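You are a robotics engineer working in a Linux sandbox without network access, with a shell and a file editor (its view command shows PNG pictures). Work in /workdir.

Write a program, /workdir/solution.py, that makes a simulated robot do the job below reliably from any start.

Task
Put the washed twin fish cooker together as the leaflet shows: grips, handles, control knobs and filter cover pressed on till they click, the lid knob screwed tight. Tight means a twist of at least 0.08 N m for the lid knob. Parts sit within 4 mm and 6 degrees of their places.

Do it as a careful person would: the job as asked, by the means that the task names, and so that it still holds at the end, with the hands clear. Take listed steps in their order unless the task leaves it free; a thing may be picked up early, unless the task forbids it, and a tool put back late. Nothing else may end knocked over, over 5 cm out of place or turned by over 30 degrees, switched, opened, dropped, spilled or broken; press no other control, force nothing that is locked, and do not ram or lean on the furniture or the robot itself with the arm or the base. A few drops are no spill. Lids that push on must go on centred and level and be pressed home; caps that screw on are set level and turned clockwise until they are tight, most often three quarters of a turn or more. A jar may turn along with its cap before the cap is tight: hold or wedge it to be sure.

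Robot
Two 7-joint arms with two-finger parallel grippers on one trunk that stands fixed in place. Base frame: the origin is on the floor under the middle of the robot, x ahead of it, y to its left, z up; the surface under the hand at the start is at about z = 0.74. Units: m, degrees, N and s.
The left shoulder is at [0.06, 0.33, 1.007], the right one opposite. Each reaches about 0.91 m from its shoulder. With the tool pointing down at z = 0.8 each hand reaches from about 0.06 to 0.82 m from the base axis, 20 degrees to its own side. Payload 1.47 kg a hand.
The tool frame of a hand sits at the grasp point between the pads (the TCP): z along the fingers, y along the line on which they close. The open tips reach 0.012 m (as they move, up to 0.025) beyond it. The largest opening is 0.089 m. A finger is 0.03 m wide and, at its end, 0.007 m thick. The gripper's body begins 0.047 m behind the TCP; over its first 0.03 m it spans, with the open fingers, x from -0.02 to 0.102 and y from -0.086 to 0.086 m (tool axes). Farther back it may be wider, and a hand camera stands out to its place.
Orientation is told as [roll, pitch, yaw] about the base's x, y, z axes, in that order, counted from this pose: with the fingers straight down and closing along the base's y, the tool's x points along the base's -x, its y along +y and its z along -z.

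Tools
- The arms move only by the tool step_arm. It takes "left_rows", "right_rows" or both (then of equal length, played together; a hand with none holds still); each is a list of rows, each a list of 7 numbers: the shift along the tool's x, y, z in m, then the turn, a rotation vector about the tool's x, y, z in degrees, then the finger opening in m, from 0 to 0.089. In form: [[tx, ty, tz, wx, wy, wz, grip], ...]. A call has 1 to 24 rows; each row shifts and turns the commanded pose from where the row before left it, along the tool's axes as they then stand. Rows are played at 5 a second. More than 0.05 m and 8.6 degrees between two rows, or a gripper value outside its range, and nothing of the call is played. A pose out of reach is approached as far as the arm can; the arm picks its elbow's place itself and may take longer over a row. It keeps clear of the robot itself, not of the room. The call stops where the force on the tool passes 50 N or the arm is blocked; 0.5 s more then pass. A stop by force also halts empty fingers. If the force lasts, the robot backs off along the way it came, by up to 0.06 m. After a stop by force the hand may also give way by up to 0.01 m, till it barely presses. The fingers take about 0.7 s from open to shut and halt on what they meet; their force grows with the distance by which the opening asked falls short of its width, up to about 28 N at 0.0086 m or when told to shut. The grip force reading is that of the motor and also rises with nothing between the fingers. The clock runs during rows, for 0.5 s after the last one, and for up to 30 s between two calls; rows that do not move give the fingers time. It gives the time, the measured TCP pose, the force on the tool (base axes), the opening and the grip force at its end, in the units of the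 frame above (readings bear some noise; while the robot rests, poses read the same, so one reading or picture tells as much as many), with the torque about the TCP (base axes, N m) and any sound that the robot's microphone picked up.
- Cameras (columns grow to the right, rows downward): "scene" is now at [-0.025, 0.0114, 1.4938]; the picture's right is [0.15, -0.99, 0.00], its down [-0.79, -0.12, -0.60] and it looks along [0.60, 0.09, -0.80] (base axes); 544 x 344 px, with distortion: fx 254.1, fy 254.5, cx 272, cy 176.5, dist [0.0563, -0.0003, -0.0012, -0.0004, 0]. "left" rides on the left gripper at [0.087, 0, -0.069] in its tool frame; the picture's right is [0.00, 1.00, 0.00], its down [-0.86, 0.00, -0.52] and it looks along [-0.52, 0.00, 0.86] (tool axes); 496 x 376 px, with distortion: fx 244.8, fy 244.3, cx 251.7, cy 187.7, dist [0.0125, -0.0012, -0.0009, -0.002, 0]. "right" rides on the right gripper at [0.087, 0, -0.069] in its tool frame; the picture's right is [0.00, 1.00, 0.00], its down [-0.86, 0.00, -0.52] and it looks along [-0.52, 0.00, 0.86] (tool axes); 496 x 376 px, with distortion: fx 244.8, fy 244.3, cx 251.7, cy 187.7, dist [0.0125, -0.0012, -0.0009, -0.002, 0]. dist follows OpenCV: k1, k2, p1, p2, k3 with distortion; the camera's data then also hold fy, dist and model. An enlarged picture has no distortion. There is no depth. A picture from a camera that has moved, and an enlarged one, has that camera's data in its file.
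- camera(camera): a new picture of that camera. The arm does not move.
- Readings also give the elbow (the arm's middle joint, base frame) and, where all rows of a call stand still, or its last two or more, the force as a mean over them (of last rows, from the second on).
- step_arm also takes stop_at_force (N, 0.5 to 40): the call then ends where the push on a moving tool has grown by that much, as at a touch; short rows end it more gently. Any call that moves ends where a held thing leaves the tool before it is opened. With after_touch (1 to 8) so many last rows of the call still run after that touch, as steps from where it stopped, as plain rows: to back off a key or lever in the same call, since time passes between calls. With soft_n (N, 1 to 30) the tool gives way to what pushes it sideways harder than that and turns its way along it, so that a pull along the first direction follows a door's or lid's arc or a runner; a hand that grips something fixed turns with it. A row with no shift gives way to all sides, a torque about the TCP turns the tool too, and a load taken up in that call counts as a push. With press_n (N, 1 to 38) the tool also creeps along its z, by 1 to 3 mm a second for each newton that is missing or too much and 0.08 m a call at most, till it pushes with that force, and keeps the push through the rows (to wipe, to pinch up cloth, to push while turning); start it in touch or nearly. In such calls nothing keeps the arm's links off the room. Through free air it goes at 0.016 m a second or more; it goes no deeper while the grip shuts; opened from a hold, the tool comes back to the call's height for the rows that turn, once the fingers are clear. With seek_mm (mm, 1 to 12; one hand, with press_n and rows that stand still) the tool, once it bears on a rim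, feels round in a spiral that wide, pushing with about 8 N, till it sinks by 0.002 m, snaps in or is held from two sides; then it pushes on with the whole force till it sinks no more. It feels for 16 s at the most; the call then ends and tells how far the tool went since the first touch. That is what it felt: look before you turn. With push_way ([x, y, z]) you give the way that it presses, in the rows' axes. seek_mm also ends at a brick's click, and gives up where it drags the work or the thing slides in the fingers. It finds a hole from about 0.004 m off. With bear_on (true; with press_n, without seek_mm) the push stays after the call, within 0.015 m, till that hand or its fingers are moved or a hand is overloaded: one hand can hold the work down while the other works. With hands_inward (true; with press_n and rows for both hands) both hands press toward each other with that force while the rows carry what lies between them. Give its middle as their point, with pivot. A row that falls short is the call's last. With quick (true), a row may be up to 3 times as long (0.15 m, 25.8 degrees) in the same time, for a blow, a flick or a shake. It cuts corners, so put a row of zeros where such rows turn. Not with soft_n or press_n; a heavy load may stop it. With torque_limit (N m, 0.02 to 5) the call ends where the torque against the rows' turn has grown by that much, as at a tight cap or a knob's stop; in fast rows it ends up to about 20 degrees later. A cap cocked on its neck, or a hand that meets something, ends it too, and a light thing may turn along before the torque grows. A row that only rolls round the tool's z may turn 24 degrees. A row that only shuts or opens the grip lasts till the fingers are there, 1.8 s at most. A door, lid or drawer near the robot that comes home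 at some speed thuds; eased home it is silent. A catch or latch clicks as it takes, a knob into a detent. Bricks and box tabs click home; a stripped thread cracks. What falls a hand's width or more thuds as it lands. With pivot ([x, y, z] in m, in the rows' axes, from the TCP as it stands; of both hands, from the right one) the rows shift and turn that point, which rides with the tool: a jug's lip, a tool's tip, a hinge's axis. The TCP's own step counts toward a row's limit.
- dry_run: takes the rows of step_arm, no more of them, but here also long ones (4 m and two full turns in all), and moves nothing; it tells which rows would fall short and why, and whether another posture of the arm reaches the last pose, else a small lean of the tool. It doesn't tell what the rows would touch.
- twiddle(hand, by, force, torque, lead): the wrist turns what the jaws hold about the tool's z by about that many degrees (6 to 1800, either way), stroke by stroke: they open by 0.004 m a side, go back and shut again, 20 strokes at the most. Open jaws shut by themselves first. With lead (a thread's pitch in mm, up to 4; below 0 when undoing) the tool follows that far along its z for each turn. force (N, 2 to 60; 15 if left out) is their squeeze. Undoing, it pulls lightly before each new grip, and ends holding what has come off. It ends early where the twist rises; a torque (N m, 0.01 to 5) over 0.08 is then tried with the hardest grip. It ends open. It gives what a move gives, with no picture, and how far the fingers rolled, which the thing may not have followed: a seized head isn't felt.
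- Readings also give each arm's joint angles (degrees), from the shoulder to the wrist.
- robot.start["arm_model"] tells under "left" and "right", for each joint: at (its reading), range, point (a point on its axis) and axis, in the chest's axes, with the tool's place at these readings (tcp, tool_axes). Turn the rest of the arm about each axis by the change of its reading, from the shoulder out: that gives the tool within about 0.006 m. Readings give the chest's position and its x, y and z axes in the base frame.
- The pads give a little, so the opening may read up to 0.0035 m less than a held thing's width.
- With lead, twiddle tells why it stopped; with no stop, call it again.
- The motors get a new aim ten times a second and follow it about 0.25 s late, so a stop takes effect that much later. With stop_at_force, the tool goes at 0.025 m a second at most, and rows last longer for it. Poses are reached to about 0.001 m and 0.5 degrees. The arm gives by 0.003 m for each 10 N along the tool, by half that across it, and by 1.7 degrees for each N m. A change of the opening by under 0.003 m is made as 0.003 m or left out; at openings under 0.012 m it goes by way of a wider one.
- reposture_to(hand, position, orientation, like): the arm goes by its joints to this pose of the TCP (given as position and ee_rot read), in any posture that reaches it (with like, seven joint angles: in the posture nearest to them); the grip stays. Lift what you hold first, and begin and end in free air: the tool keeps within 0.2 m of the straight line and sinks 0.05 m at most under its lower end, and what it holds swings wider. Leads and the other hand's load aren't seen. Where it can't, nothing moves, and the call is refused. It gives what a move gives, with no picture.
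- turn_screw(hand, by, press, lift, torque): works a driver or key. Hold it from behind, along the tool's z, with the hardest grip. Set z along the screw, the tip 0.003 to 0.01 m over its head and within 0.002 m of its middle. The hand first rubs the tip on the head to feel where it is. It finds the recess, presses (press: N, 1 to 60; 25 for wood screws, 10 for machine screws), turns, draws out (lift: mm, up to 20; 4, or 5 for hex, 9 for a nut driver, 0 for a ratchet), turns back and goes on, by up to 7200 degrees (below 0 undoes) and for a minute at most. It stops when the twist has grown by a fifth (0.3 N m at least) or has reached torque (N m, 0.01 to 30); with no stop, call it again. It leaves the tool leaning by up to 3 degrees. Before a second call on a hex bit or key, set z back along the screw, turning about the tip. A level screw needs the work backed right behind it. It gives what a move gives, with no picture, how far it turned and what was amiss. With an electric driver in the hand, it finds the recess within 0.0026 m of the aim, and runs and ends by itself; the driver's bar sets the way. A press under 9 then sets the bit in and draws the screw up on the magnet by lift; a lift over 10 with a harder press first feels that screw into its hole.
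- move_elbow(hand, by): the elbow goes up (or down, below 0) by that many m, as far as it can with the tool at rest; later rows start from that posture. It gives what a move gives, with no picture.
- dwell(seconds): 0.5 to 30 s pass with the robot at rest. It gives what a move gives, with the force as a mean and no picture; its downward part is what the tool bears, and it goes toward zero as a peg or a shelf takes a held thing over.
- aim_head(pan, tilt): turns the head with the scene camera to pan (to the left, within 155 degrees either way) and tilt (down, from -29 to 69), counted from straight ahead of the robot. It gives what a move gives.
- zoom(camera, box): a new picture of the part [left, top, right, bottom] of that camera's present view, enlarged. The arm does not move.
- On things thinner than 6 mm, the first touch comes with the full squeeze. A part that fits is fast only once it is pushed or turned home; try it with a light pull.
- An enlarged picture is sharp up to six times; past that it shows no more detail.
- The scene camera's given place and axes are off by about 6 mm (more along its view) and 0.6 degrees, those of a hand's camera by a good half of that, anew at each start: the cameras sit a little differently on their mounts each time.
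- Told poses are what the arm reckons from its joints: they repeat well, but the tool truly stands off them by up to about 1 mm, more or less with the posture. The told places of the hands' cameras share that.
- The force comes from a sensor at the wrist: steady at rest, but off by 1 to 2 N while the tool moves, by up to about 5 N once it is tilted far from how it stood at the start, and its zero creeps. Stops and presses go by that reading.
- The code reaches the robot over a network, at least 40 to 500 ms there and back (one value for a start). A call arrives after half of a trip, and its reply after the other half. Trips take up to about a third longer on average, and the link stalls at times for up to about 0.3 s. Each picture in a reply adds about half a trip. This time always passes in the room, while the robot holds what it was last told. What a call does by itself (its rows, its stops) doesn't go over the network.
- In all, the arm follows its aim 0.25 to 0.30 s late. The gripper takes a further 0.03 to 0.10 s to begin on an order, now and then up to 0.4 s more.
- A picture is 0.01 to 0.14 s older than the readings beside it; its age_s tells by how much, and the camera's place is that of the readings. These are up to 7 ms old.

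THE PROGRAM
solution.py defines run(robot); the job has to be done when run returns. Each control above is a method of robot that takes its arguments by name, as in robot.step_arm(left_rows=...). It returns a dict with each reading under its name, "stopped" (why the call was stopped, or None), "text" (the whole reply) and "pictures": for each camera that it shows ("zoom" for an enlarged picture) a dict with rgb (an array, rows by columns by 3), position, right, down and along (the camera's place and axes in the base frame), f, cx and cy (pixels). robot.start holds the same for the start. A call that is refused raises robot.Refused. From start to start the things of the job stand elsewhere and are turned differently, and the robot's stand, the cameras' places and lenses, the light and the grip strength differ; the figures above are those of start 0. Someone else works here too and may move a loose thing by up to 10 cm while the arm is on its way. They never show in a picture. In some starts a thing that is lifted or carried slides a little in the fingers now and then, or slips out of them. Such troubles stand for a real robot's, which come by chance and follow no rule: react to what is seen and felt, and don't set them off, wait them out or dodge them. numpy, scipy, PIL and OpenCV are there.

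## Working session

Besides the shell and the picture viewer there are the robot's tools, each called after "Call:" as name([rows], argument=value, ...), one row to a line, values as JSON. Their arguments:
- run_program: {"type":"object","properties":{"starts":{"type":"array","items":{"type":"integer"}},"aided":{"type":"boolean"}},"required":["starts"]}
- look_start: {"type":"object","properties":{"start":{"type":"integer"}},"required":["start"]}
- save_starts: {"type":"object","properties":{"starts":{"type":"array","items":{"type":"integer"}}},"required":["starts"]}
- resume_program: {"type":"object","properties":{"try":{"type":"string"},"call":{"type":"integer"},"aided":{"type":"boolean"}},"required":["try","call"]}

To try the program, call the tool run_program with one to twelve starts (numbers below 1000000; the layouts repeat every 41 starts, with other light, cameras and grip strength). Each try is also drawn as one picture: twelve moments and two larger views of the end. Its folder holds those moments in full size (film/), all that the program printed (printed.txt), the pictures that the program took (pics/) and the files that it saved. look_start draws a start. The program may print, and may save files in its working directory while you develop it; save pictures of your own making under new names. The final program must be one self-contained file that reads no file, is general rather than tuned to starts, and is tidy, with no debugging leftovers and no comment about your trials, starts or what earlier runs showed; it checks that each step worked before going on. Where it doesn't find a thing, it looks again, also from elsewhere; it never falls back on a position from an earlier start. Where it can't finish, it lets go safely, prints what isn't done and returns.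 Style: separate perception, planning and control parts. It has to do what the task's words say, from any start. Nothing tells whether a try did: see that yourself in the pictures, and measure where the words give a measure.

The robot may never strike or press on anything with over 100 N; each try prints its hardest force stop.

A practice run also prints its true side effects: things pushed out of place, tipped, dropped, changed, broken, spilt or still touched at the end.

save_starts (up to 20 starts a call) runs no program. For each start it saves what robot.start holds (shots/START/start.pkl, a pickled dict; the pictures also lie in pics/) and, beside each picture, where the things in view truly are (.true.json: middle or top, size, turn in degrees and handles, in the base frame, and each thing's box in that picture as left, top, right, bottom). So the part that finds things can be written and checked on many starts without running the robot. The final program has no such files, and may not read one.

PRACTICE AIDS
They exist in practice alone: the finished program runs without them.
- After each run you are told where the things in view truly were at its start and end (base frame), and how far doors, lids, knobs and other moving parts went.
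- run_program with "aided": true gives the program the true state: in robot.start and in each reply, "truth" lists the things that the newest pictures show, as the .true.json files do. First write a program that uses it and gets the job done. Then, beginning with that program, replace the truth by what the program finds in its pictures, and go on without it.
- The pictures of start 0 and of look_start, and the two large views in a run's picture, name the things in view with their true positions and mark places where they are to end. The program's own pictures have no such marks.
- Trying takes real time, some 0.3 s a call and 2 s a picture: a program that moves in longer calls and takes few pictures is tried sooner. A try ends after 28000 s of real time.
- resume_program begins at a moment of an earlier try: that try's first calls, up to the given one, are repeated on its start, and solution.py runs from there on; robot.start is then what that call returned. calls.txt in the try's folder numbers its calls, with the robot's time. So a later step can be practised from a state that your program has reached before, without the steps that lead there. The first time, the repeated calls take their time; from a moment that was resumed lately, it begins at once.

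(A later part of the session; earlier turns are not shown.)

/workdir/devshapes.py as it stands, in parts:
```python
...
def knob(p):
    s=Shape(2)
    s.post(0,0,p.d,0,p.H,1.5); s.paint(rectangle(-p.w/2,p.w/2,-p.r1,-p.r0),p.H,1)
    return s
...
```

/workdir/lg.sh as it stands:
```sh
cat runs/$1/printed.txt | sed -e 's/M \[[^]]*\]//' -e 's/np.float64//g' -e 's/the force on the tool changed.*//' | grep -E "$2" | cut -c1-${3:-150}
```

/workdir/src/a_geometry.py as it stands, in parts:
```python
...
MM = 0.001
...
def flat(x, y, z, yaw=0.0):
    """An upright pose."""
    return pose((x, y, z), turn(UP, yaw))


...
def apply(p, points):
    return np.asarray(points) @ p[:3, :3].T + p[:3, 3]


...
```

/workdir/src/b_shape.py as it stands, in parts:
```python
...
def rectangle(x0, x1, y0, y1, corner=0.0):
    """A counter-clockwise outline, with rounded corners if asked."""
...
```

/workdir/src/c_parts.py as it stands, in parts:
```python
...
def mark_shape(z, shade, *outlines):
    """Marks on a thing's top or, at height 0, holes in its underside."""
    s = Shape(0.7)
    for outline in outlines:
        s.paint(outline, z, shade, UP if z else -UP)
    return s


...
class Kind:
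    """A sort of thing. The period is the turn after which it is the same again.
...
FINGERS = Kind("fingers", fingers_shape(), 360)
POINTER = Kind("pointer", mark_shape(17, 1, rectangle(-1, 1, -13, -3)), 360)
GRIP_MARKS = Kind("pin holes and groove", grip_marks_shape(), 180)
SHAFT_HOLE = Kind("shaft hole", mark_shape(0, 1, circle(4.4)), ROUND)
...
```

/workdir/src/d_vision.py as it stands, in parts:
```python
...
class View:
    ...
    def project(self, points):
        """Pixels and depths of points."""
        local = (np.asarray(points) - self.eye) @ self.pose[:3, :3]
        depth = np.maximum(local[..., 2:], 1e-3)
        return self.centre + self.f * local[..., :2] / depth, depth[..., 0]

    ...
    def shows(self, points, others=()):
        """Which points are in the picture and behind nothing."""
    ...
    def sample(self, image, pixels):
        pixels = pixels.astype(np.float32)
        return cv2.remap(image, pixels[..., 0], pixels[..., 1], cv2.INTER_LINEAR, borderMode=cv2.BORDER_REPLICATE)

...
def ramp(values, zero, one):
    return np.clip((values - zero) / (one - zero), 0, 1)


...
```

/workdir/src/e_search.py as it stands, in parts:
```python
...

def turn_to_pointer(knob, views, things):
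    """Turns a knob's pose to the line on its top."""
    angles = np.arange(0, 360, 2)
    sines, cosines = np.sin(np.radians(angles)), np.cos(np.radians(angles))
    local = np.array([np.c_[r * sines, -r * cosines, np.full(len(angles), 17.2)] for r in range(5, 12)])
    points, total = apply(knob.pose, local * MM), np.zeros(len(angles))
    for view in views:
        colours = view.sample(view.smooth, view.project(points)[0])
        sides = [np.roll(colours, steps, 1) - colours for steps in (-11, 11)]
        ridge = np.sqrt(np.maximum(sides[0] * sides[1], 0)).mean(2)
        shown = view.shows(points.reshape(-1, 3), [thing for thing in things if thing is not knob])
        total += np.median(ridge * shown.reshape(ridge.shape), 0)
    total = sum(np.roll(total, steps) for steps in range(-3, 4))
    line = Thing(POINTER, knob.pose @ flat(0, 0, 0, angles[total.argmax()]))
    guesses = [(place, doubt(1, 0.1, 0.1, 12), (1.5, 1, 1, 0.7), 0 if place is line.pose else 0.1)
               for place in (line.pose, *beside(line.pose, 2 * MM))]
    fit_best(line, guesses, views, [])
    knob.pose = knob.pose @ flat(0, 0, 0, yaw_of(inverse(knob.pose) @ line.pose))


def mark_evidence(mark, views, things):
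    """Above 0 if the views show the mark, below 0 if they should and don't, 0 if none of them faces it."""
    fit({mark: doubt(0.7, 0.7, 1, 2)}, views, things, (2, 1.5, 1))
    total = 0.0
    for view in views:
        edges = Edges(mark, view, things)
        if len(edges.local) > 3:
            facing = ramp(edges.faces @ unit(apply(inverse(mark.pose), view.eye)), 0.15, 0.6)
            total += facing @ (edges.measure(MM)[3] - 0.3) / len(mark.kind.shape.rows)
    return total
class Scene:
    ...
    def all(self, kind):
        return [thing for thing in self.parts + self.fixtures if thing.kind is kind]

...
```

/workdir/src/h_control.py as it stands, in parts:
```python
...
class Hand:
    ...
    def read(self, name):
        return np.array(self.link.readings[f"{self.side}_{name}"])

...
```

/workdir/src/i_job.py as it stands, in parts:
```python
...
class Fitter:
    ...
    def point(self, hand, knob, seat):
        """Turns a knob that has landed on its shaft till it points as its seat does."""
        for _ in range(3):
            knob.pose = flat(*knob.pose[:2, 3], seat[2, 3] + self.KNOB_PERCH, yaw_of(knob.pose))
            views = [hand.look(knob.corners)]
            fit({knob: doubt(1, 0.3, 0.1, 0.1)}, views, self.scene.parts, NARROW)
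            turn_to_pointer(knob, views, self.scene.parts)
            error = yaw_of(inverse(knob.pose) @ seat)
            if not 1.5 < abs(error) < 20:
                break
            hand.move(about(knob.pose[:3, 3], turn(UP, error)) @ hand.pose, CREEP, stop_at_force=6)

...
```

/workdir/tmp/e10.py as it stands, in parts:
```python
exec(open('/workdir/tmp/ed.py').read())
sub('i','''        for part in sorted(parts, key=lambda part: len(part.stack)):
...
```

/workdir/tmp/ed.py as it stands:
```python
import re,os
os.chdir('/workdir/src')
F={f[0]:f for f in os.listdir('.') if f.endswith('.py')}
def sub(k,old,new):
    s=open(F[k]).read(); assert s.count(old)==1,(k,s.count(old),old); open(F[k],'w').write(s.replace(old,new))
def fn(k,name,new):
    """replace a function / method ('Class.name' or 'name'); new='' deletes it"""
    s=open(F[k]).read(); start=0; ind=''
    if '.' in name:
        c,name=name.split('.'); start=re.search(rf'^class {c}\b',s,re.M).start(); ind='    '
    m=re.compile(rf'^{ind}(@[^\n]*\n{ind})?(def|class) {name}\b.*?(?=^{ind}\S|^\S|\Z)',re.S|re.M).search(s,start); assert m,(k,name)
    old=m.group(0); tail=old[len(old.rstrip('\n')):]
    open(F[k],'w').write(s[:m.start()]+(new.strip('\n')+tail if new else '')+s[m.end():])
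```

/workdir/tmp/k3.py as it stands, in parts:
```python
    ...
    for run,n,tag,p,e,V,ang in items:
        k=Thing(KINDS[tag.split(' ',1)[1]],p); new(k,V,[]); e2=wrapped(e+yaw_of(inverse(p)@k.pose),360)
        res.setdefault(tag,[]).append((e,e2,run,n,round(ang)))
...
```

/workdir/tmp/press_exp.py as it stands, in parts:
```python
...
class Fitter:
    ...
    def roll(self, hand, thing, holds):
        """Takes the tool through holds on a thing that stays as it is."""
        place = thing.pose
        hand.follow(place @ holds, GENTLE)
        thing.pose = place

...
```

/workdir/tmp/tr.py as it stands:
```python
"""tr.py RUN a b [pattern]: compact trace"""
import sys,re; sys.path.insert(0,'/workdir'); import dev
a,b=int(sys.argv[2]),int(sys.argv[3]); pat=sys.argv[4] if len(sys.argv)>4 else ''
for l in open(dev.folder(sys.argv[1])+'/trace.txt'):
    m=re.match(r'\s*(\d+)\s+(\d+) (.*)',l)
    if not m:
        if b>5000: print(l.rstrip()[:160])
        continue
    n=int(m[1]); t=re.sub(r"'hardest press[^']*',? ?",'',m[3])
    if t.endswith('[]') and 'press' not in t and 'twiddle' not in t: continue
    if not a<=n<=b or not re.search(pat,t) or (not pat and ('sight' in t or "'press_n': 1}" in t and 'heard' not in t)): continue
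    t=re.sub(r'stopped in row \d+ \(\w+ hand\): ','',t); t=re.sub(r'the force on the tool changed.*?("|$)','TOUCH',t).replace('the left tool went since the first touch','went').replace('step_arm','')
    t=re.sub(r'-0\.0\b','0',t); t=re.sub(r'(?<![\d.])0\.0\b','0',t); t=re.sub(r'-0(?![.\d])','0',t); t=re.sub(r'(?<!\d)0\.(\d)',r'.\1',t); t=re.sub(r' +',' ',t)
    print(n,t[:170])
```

```bash
cd /workdir && export OMP_NUM_THREADS=1 OPENBLAS_NUM_THREADS=1; cat > tmp/e1.py <<'E'
exec(open('/workdir/tmp/ed.py').read())
fn('e','turn_to_pointer','''
def turn_to_pointer(knob, views, things):
    """Turns a knob's pose to the bar on its top, which is less red than either knob."""
    def redness(view, x, y):
        points = apply(knob.pose, np.dstack([x, y, np.full_like(x, 17.4)]) * MM)
        shown = view.shows(points.reshape(-1, 3), [thing for thing in things if thing is not knob])
        return view.sample(view.smooth[..., 0], view.project(points)[0]), shown.reshape(x.shape)

    angles, radii = np.meshgrid(np.radians(np.arange(0, 360, 2)), np.linspace(4.5, 11.5, 15))
    total = np.zeros(angles.shape[1])
    for view in views:
        red, shown = redness(view, radii * np.sin(angles), -radii * np.cos(angles))
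        total += np.median((np.minimum(np.roll(red, 11, 1), np.roll(red, -11, 1)) - red).clip(0) * shown, 0)
    total = sum(np.roll(total, steps) for steps in range(-3, 4))
    knob.pose = knob.pose @ flat(0, 0, 0, np.degrees(angles[0, total.argmax()]))

    across, along = np.meshgrid(np.linspace(-3.2, 3.2, 33), radii[:, 0])
    for _ in range(3):
        slopes, weights = [0.0], [1e-9]
        for view in views:
            red, shown = redness(view, across, -along)
            lack = np.minimum(red[:, :4].max(1), red[:, -4:].max(1))[:, None] - red
            depths = lack.max(1, keepdims=True).clip(1)
            bar, trust = ramp(lack / depths, 0.2, 0.5), shown.all(1) * ramp(depths[:, 0] / np.median(depths), 0.3, 0.7)
            if trust.sum() > 6:
                slopes.append(np.polyfit(along[:, 0], (bar * across).sum(1) / (bar.sum(1) + 1e-9), 1, w=trust)[0])
                weights.append(trust.sum() ** 3 * min(view.f * MM / np.linalg.norm(view.eye - knob.middle), 5) ** 2)
        knob.pose = knob.pose @ flat(0, 0, 0, np.degrees(np.arctan(np.average(slopes, weights=weights))))
''')
sub('c','''POINTER = Kind("pointer", mark_shape(17, 1, rectangle(-1, 1, -13, -3)), 360)
''','')
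E
python tmp/e1.py; sed -i 's/for Z,LO,HI,SIG,PRI in .*/for Z,LO,HI,SIG,PRI in ((0,0,0,0,0),):/; s/new(k,V,\[\])/turn_to_pointer(k,V,[])/' tmp/k3.py; python tmp/k3.py | sed 's/np.float64//g';  python tmp/tr.py 044_start214 265 1060 "plan|HUNT|SETBACK|STEP|confirm|measure|gripped" | cut -c1-150 | head -70
```

```text
0 0 0 0 0
   gauge red knob 14 old 0.41 1.0 new 0.28 [((0.5), '167', 258, 27), ((0.4), '211', 262, 45), ((0.4), '170', 218, 45), ((-0.3), '176', 215, 42)]
   gauge white knob 24 old 0.41 1.1 new 0.36 [((-0.6), '142', 523, 47), ((-0.6), '164', 398, 46), ((0.5), '167', 292, 13), ((-0.5), '207', 271, 37)]
   load red knob 83 old 2.68 12.2 new 0.66 [((-2.4), '173', 247, 47), ((1.7), '165', 296, 64), ((-1.5), '215', 259, 42), ((-1.5), '214', 227, 42)]
   load white knob 76 old 1.94 6.5 new 0.64 [((2.6), '165', 350, 46), ((1.9), '214', 964, 36), ((-1.5), '139', 789, 49), ((-1.2), '206', 396, 48)]
   measure red knob 75 old 0.56 2.6 new 0.35 [((1.3), '138', 185, 45), ((0.9), '179', 313, 31), ((0.7), '179', 313, 31), ((0.7), '135', 259, 30)]
   measure white knob 70 old 0.97 1.9 new 0.29 [((0.5), '174', 572, 32), ((0.5), '174', 572, 32), ((-0.5), '137', 235, 30), ((0.5), '142', 498, 31)]
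265 STEP 6 white knob real 990s
265  plan left FINAL hold (0 0 30)y0t180 tilt 0 open 52/30 to (664 215 900)y-88t0 1.5s
270  measure white knob .48 (314 911 748)y57t0 (0 -.1 -.1)[-.1 0 .2] ERR(1 1 1)y-1t0/0
270  measure white knob .48 (314 911 748)y57t0 (.2 .1 -.8)[2.9 -2.0 2.8] ERR(1 1 1)y-1t0/0
273  gripped 30.1 27.9 [-.3, 0, .7]
275  > (582.2 699.3 805.4) F [-.2, 0, 1.5] w 0 ['the held thing left the tool; the commanded pose is now the measured one']
275 SETBACK the left hand was the held thing left the tool; the commanded pose is now the measured one
295  HUNT .16 white knob .48 (585 663 764)y1t180 ERR(0 0 0)y12t180/180 8s
310  HUNT .03 white knob .54 (585 663 764)y133t180 ERR(0 0 0)y144t180/180 7s
326  plan left pass hold (0 0 -19)y60t0 tilt 0 open 52/30 to (480 0 1077)y-180t90 1.2s
333  confirm white knob .29 (584 662 764)y133t180 (-.2 -1.0 .1)[.1 -.2 0] ERR(-1 -1 0)y144t180/180
348  HUNT .16 white knob .49 (585 663 764)y135t178 ERR(0 0 -1)y146t178/180 5s
363  HUNT .03 white knob .56 (585 663 764)y132t180 ERR(0 0 0)y143t180/180 6s
379  plan left pass hold (0 0 -19)y30t0 tilt 0 open 52/30 to (480 0 1077)y0t90 1.5s
386  confirm white knob .27 (585 663 764)y132t180 (0 -.4 .1)[.1 -.1 .1] ERR(0 0 0)y143t180/180
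401  HUNT .16 white knob .45 (585 663 763)y133t180 ERR(0 0 -1)y144t180/180 5s
429  HUNT .6 white knob .47 (585 663 765)y-164t178 ERR(0 0 0)y-153t178/180 44s
443  HUNT .03 white knob .51 (585 663 764)y-175t179 ERR(0 0 0)y-164t179/180 8s
459  plan left pass hold (0 0 -19)y120t0 tilt 1 open 52/30 to (480 0 1077)y9t90 1.1s
466  confirm white knob .25 (584 663 764)y-175t179 (-.3 -.8 0)[.1 -.2 0] ERR(-1 0 0)y-164t179/180
481  HUNT .16 white knob .46 (585 663 764)y110t178 ERR(0 0 -1)y121t178/180 8s
496  HUNT .03 white knob .55 (585 663 765)y158t180 ERR(0 0 0)y169t180/180 11s
512  plan left pass hold (0 0 -19)y-150t0 tilt 0 open 52/30 to (480 0 1077)y0t90 2.8s
518  confirm white knob .19 (584 663 765)y158t180 (-.2 0 0)[-.2 -.3 .4] ERR(0 0 0)y169t180/180
533  HUNT .16 white knob .43 (585 663 764)y160t180 ERR(0 0 0)y171t180/180 10s
563  HUNT .6 white knob .48 (586 663 765)y-34t178 ERR(1 0 1)y-23t178/180 35s
577  HUNT .03 white knob .56 (585 663 764)y-36t180 ERR(0 0 0)y-25t180/180 5s
593  plan left pass hold (0 0 -19)y30t0 tilt 0 open 52/30 to (480 0 1077)y0t90 2.5s
597  confirm white knob .28 (585 663 764)y-36t180 (-.3 -.4 .1)[-.1 -.1 -.1] ERR(0 0 0)y-25t180/180
612  HUNT .16 white knob .47 (585 663 764)y156t180 ERR(0 0 -1)y167t180/180 6s
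627  HUNT .03 white knob .55 (585 663 764)y158t179 ERR(0 0 0)y169t179/180 6s
643  plan left pass hold (0 0 -19)y90t0 tilt 1 open 52/30 to (480 0 1077)y-180t90 1.8s
650  confirm white knob .29 (584 663 764)y158t179 (-.4 -.6 .1)[.1 -.1 -.2] ERR(-1 0 0)y169t179/180
665  HUNT .16 white knob .43 (585 663 765)y159t180 ERR(0 0 0)y170t180/180 12s
692  HUNT .6 white knob .47 (585 664 765)y51t180 ERR(0 1 0)y62t180/180 49s
706  HUNT .03 white knob .56 (585 663 765)y53t180 ERR(0 0 0)y64t180/180 5s
722  plan left pass hold (0 0 -19)y0t0 tilt 0 open 52/30 to (480 0 1077)y0t90 2.8s
728  confirm white knob .17 (585 663 765)y52t180 (-.1 -.4 0)[.1 -.2 -.2] ERR(0 0 0)y63t180/180
741  HUNT .16 white knob .47 (585 663 763)y133t179 ERR(0 0 -1)y144t179/180 6s
756  HUNT .03 white knob .52 (585 663 764)y131t180 ERR(0 0 0)y142t180/180 4s
773  plan left pass hold (0 0 -19)y30t0 tilt 0 open 52/30 to (480 0 1077)y0t90 1.3s
780  confirm white knob .29 (585 663 764)y131t180 (.1 -.4 .1)[.1 0 .4] ERR(0 0 0)y142t180/180
795  HUNT .16 white knob .47 (585 663 764)y133t178 ERR(0 0 -1)y144t178/180 5s
810  HUNT .03 white knob .55 (585 663 764)y131t180 ERR(0 0 0)y142t180/180 3s
827  plan left pass hold (0 0 -19)y30t0 tilt 0 open 52/30 to (480 0 1077)y0t90 1.4s
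834  confirm white knob .29 (585 662 764)y131t180 (-.4 -1.0 .1)[.1 0 .3] ERR(0 -1 0)y142t180/180
849  HUNT .16 white knob .48 (585 663 764)y145t180 ERR(0 0 0)y156t180/180 5s
864  HUNT .03 white knob .57 (585 663 765)y146t179 ERR(0 0 0)y157t179/180 10s
880  plan left pass hold (0 0 -19)y90t0 tilt 1 open 52/30 to (480 0 1077)y-180t90 2.3s
886  confirm white knob .28 (584 663 765)y146t179 (-.8 -.6 0)[.3 -.1 .1] ERR(-1 0 0)y157t179/180
899  HUNT .16 white knob .49 (585 663 764)y132t179 ERR(-1 0 0)y143t179/180 6s
914  HUNT .03 white knob .55 (585 663 765)y158t180 ERR(0 0 1)y169t180/180 7s
931  plan left pass hold (0 0 -19)y90t0 tilt 0 open 52/30 to (480 0 1077)y-180t90 1.9s
938  confirm white knob .33 (585 663 765)y157t180 (-.1 -.1 -.1)[.3 -.2 -.4] ERR(0 0 1)y168t180/180
941  gripped 29.1 28.2 [.3, .1, -.2]
956  gripped 29.1 27.9 [1.2, -.3, .9]
965  > (351.2 125.8 795.7) F [-.1, 0, -.8] w 0 ['the held thing left the tool; the commanded pose is now the measured one']
965 SETBACK the right hand was the held thing left the tool; the commanded pose is now the measured one
988  HUNT .16 white knob .69 (350 122 740)y-104t1 ERR(0 0 1)y0t1/0 17s
1003  HUNT .03 white knob .71 (350 122 740)y-104t2 ERR(0 0 1)y0t2/0 3s
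1020  plan left FINAL hold (0 0 30)y180t180 tilt 2 open 52/30 to (664 215 900)y-88t0 1.0s
1027  measure white knob .68 (350 122 740)y-104t0 (-.4 0 -.3)[-1.7 .6 .3] ERR(0 0 1)y0t0/0
1027  measure white knob .68 (350 122 740)y-104t0 (-.2 -.9 -2.6)[4.0 -1.6 -2.8] ERR(0 0 1)y0t0/0
1030  gripped 30.1 28.1 [-.1, .1, .4]
1053 STEP 7 guard real 2910s
1053  plan right stage hold (0 0 60)y-90t180 tilt 0 open 26/4 to (300 200 740)y90t0 1.8s
1060  measure guard .72 (471 -334 748)y84t0 (-.9 -.4 .2)[0 .1 0] ERR(0 -2 0)y0t0/0
```

```bash
cd /workdir && ls && wc -l src/*.py devhooks.py
```

```text
__pycache__
ba.py
build.py
dev.py
devhooks.py
devlib.py
devshapes.py
dimfit.py
lab.py
lg.sh
montage.py
old
ortho.py
pics
rect.py
runs
shots
shw.py
solution.py
src
start0
tmp
   163 src/a_geometry.py
   111 src/b_shape.py
   483 src/c_parts.py
   299 src/d_vision.py
   452 src/e_search.py
   162 src/f_arm.py
   556 src/g_plan.py
   177 src/h_control.py
   672 src/i_job.py
   209 devhooks.py
  3284 total
```

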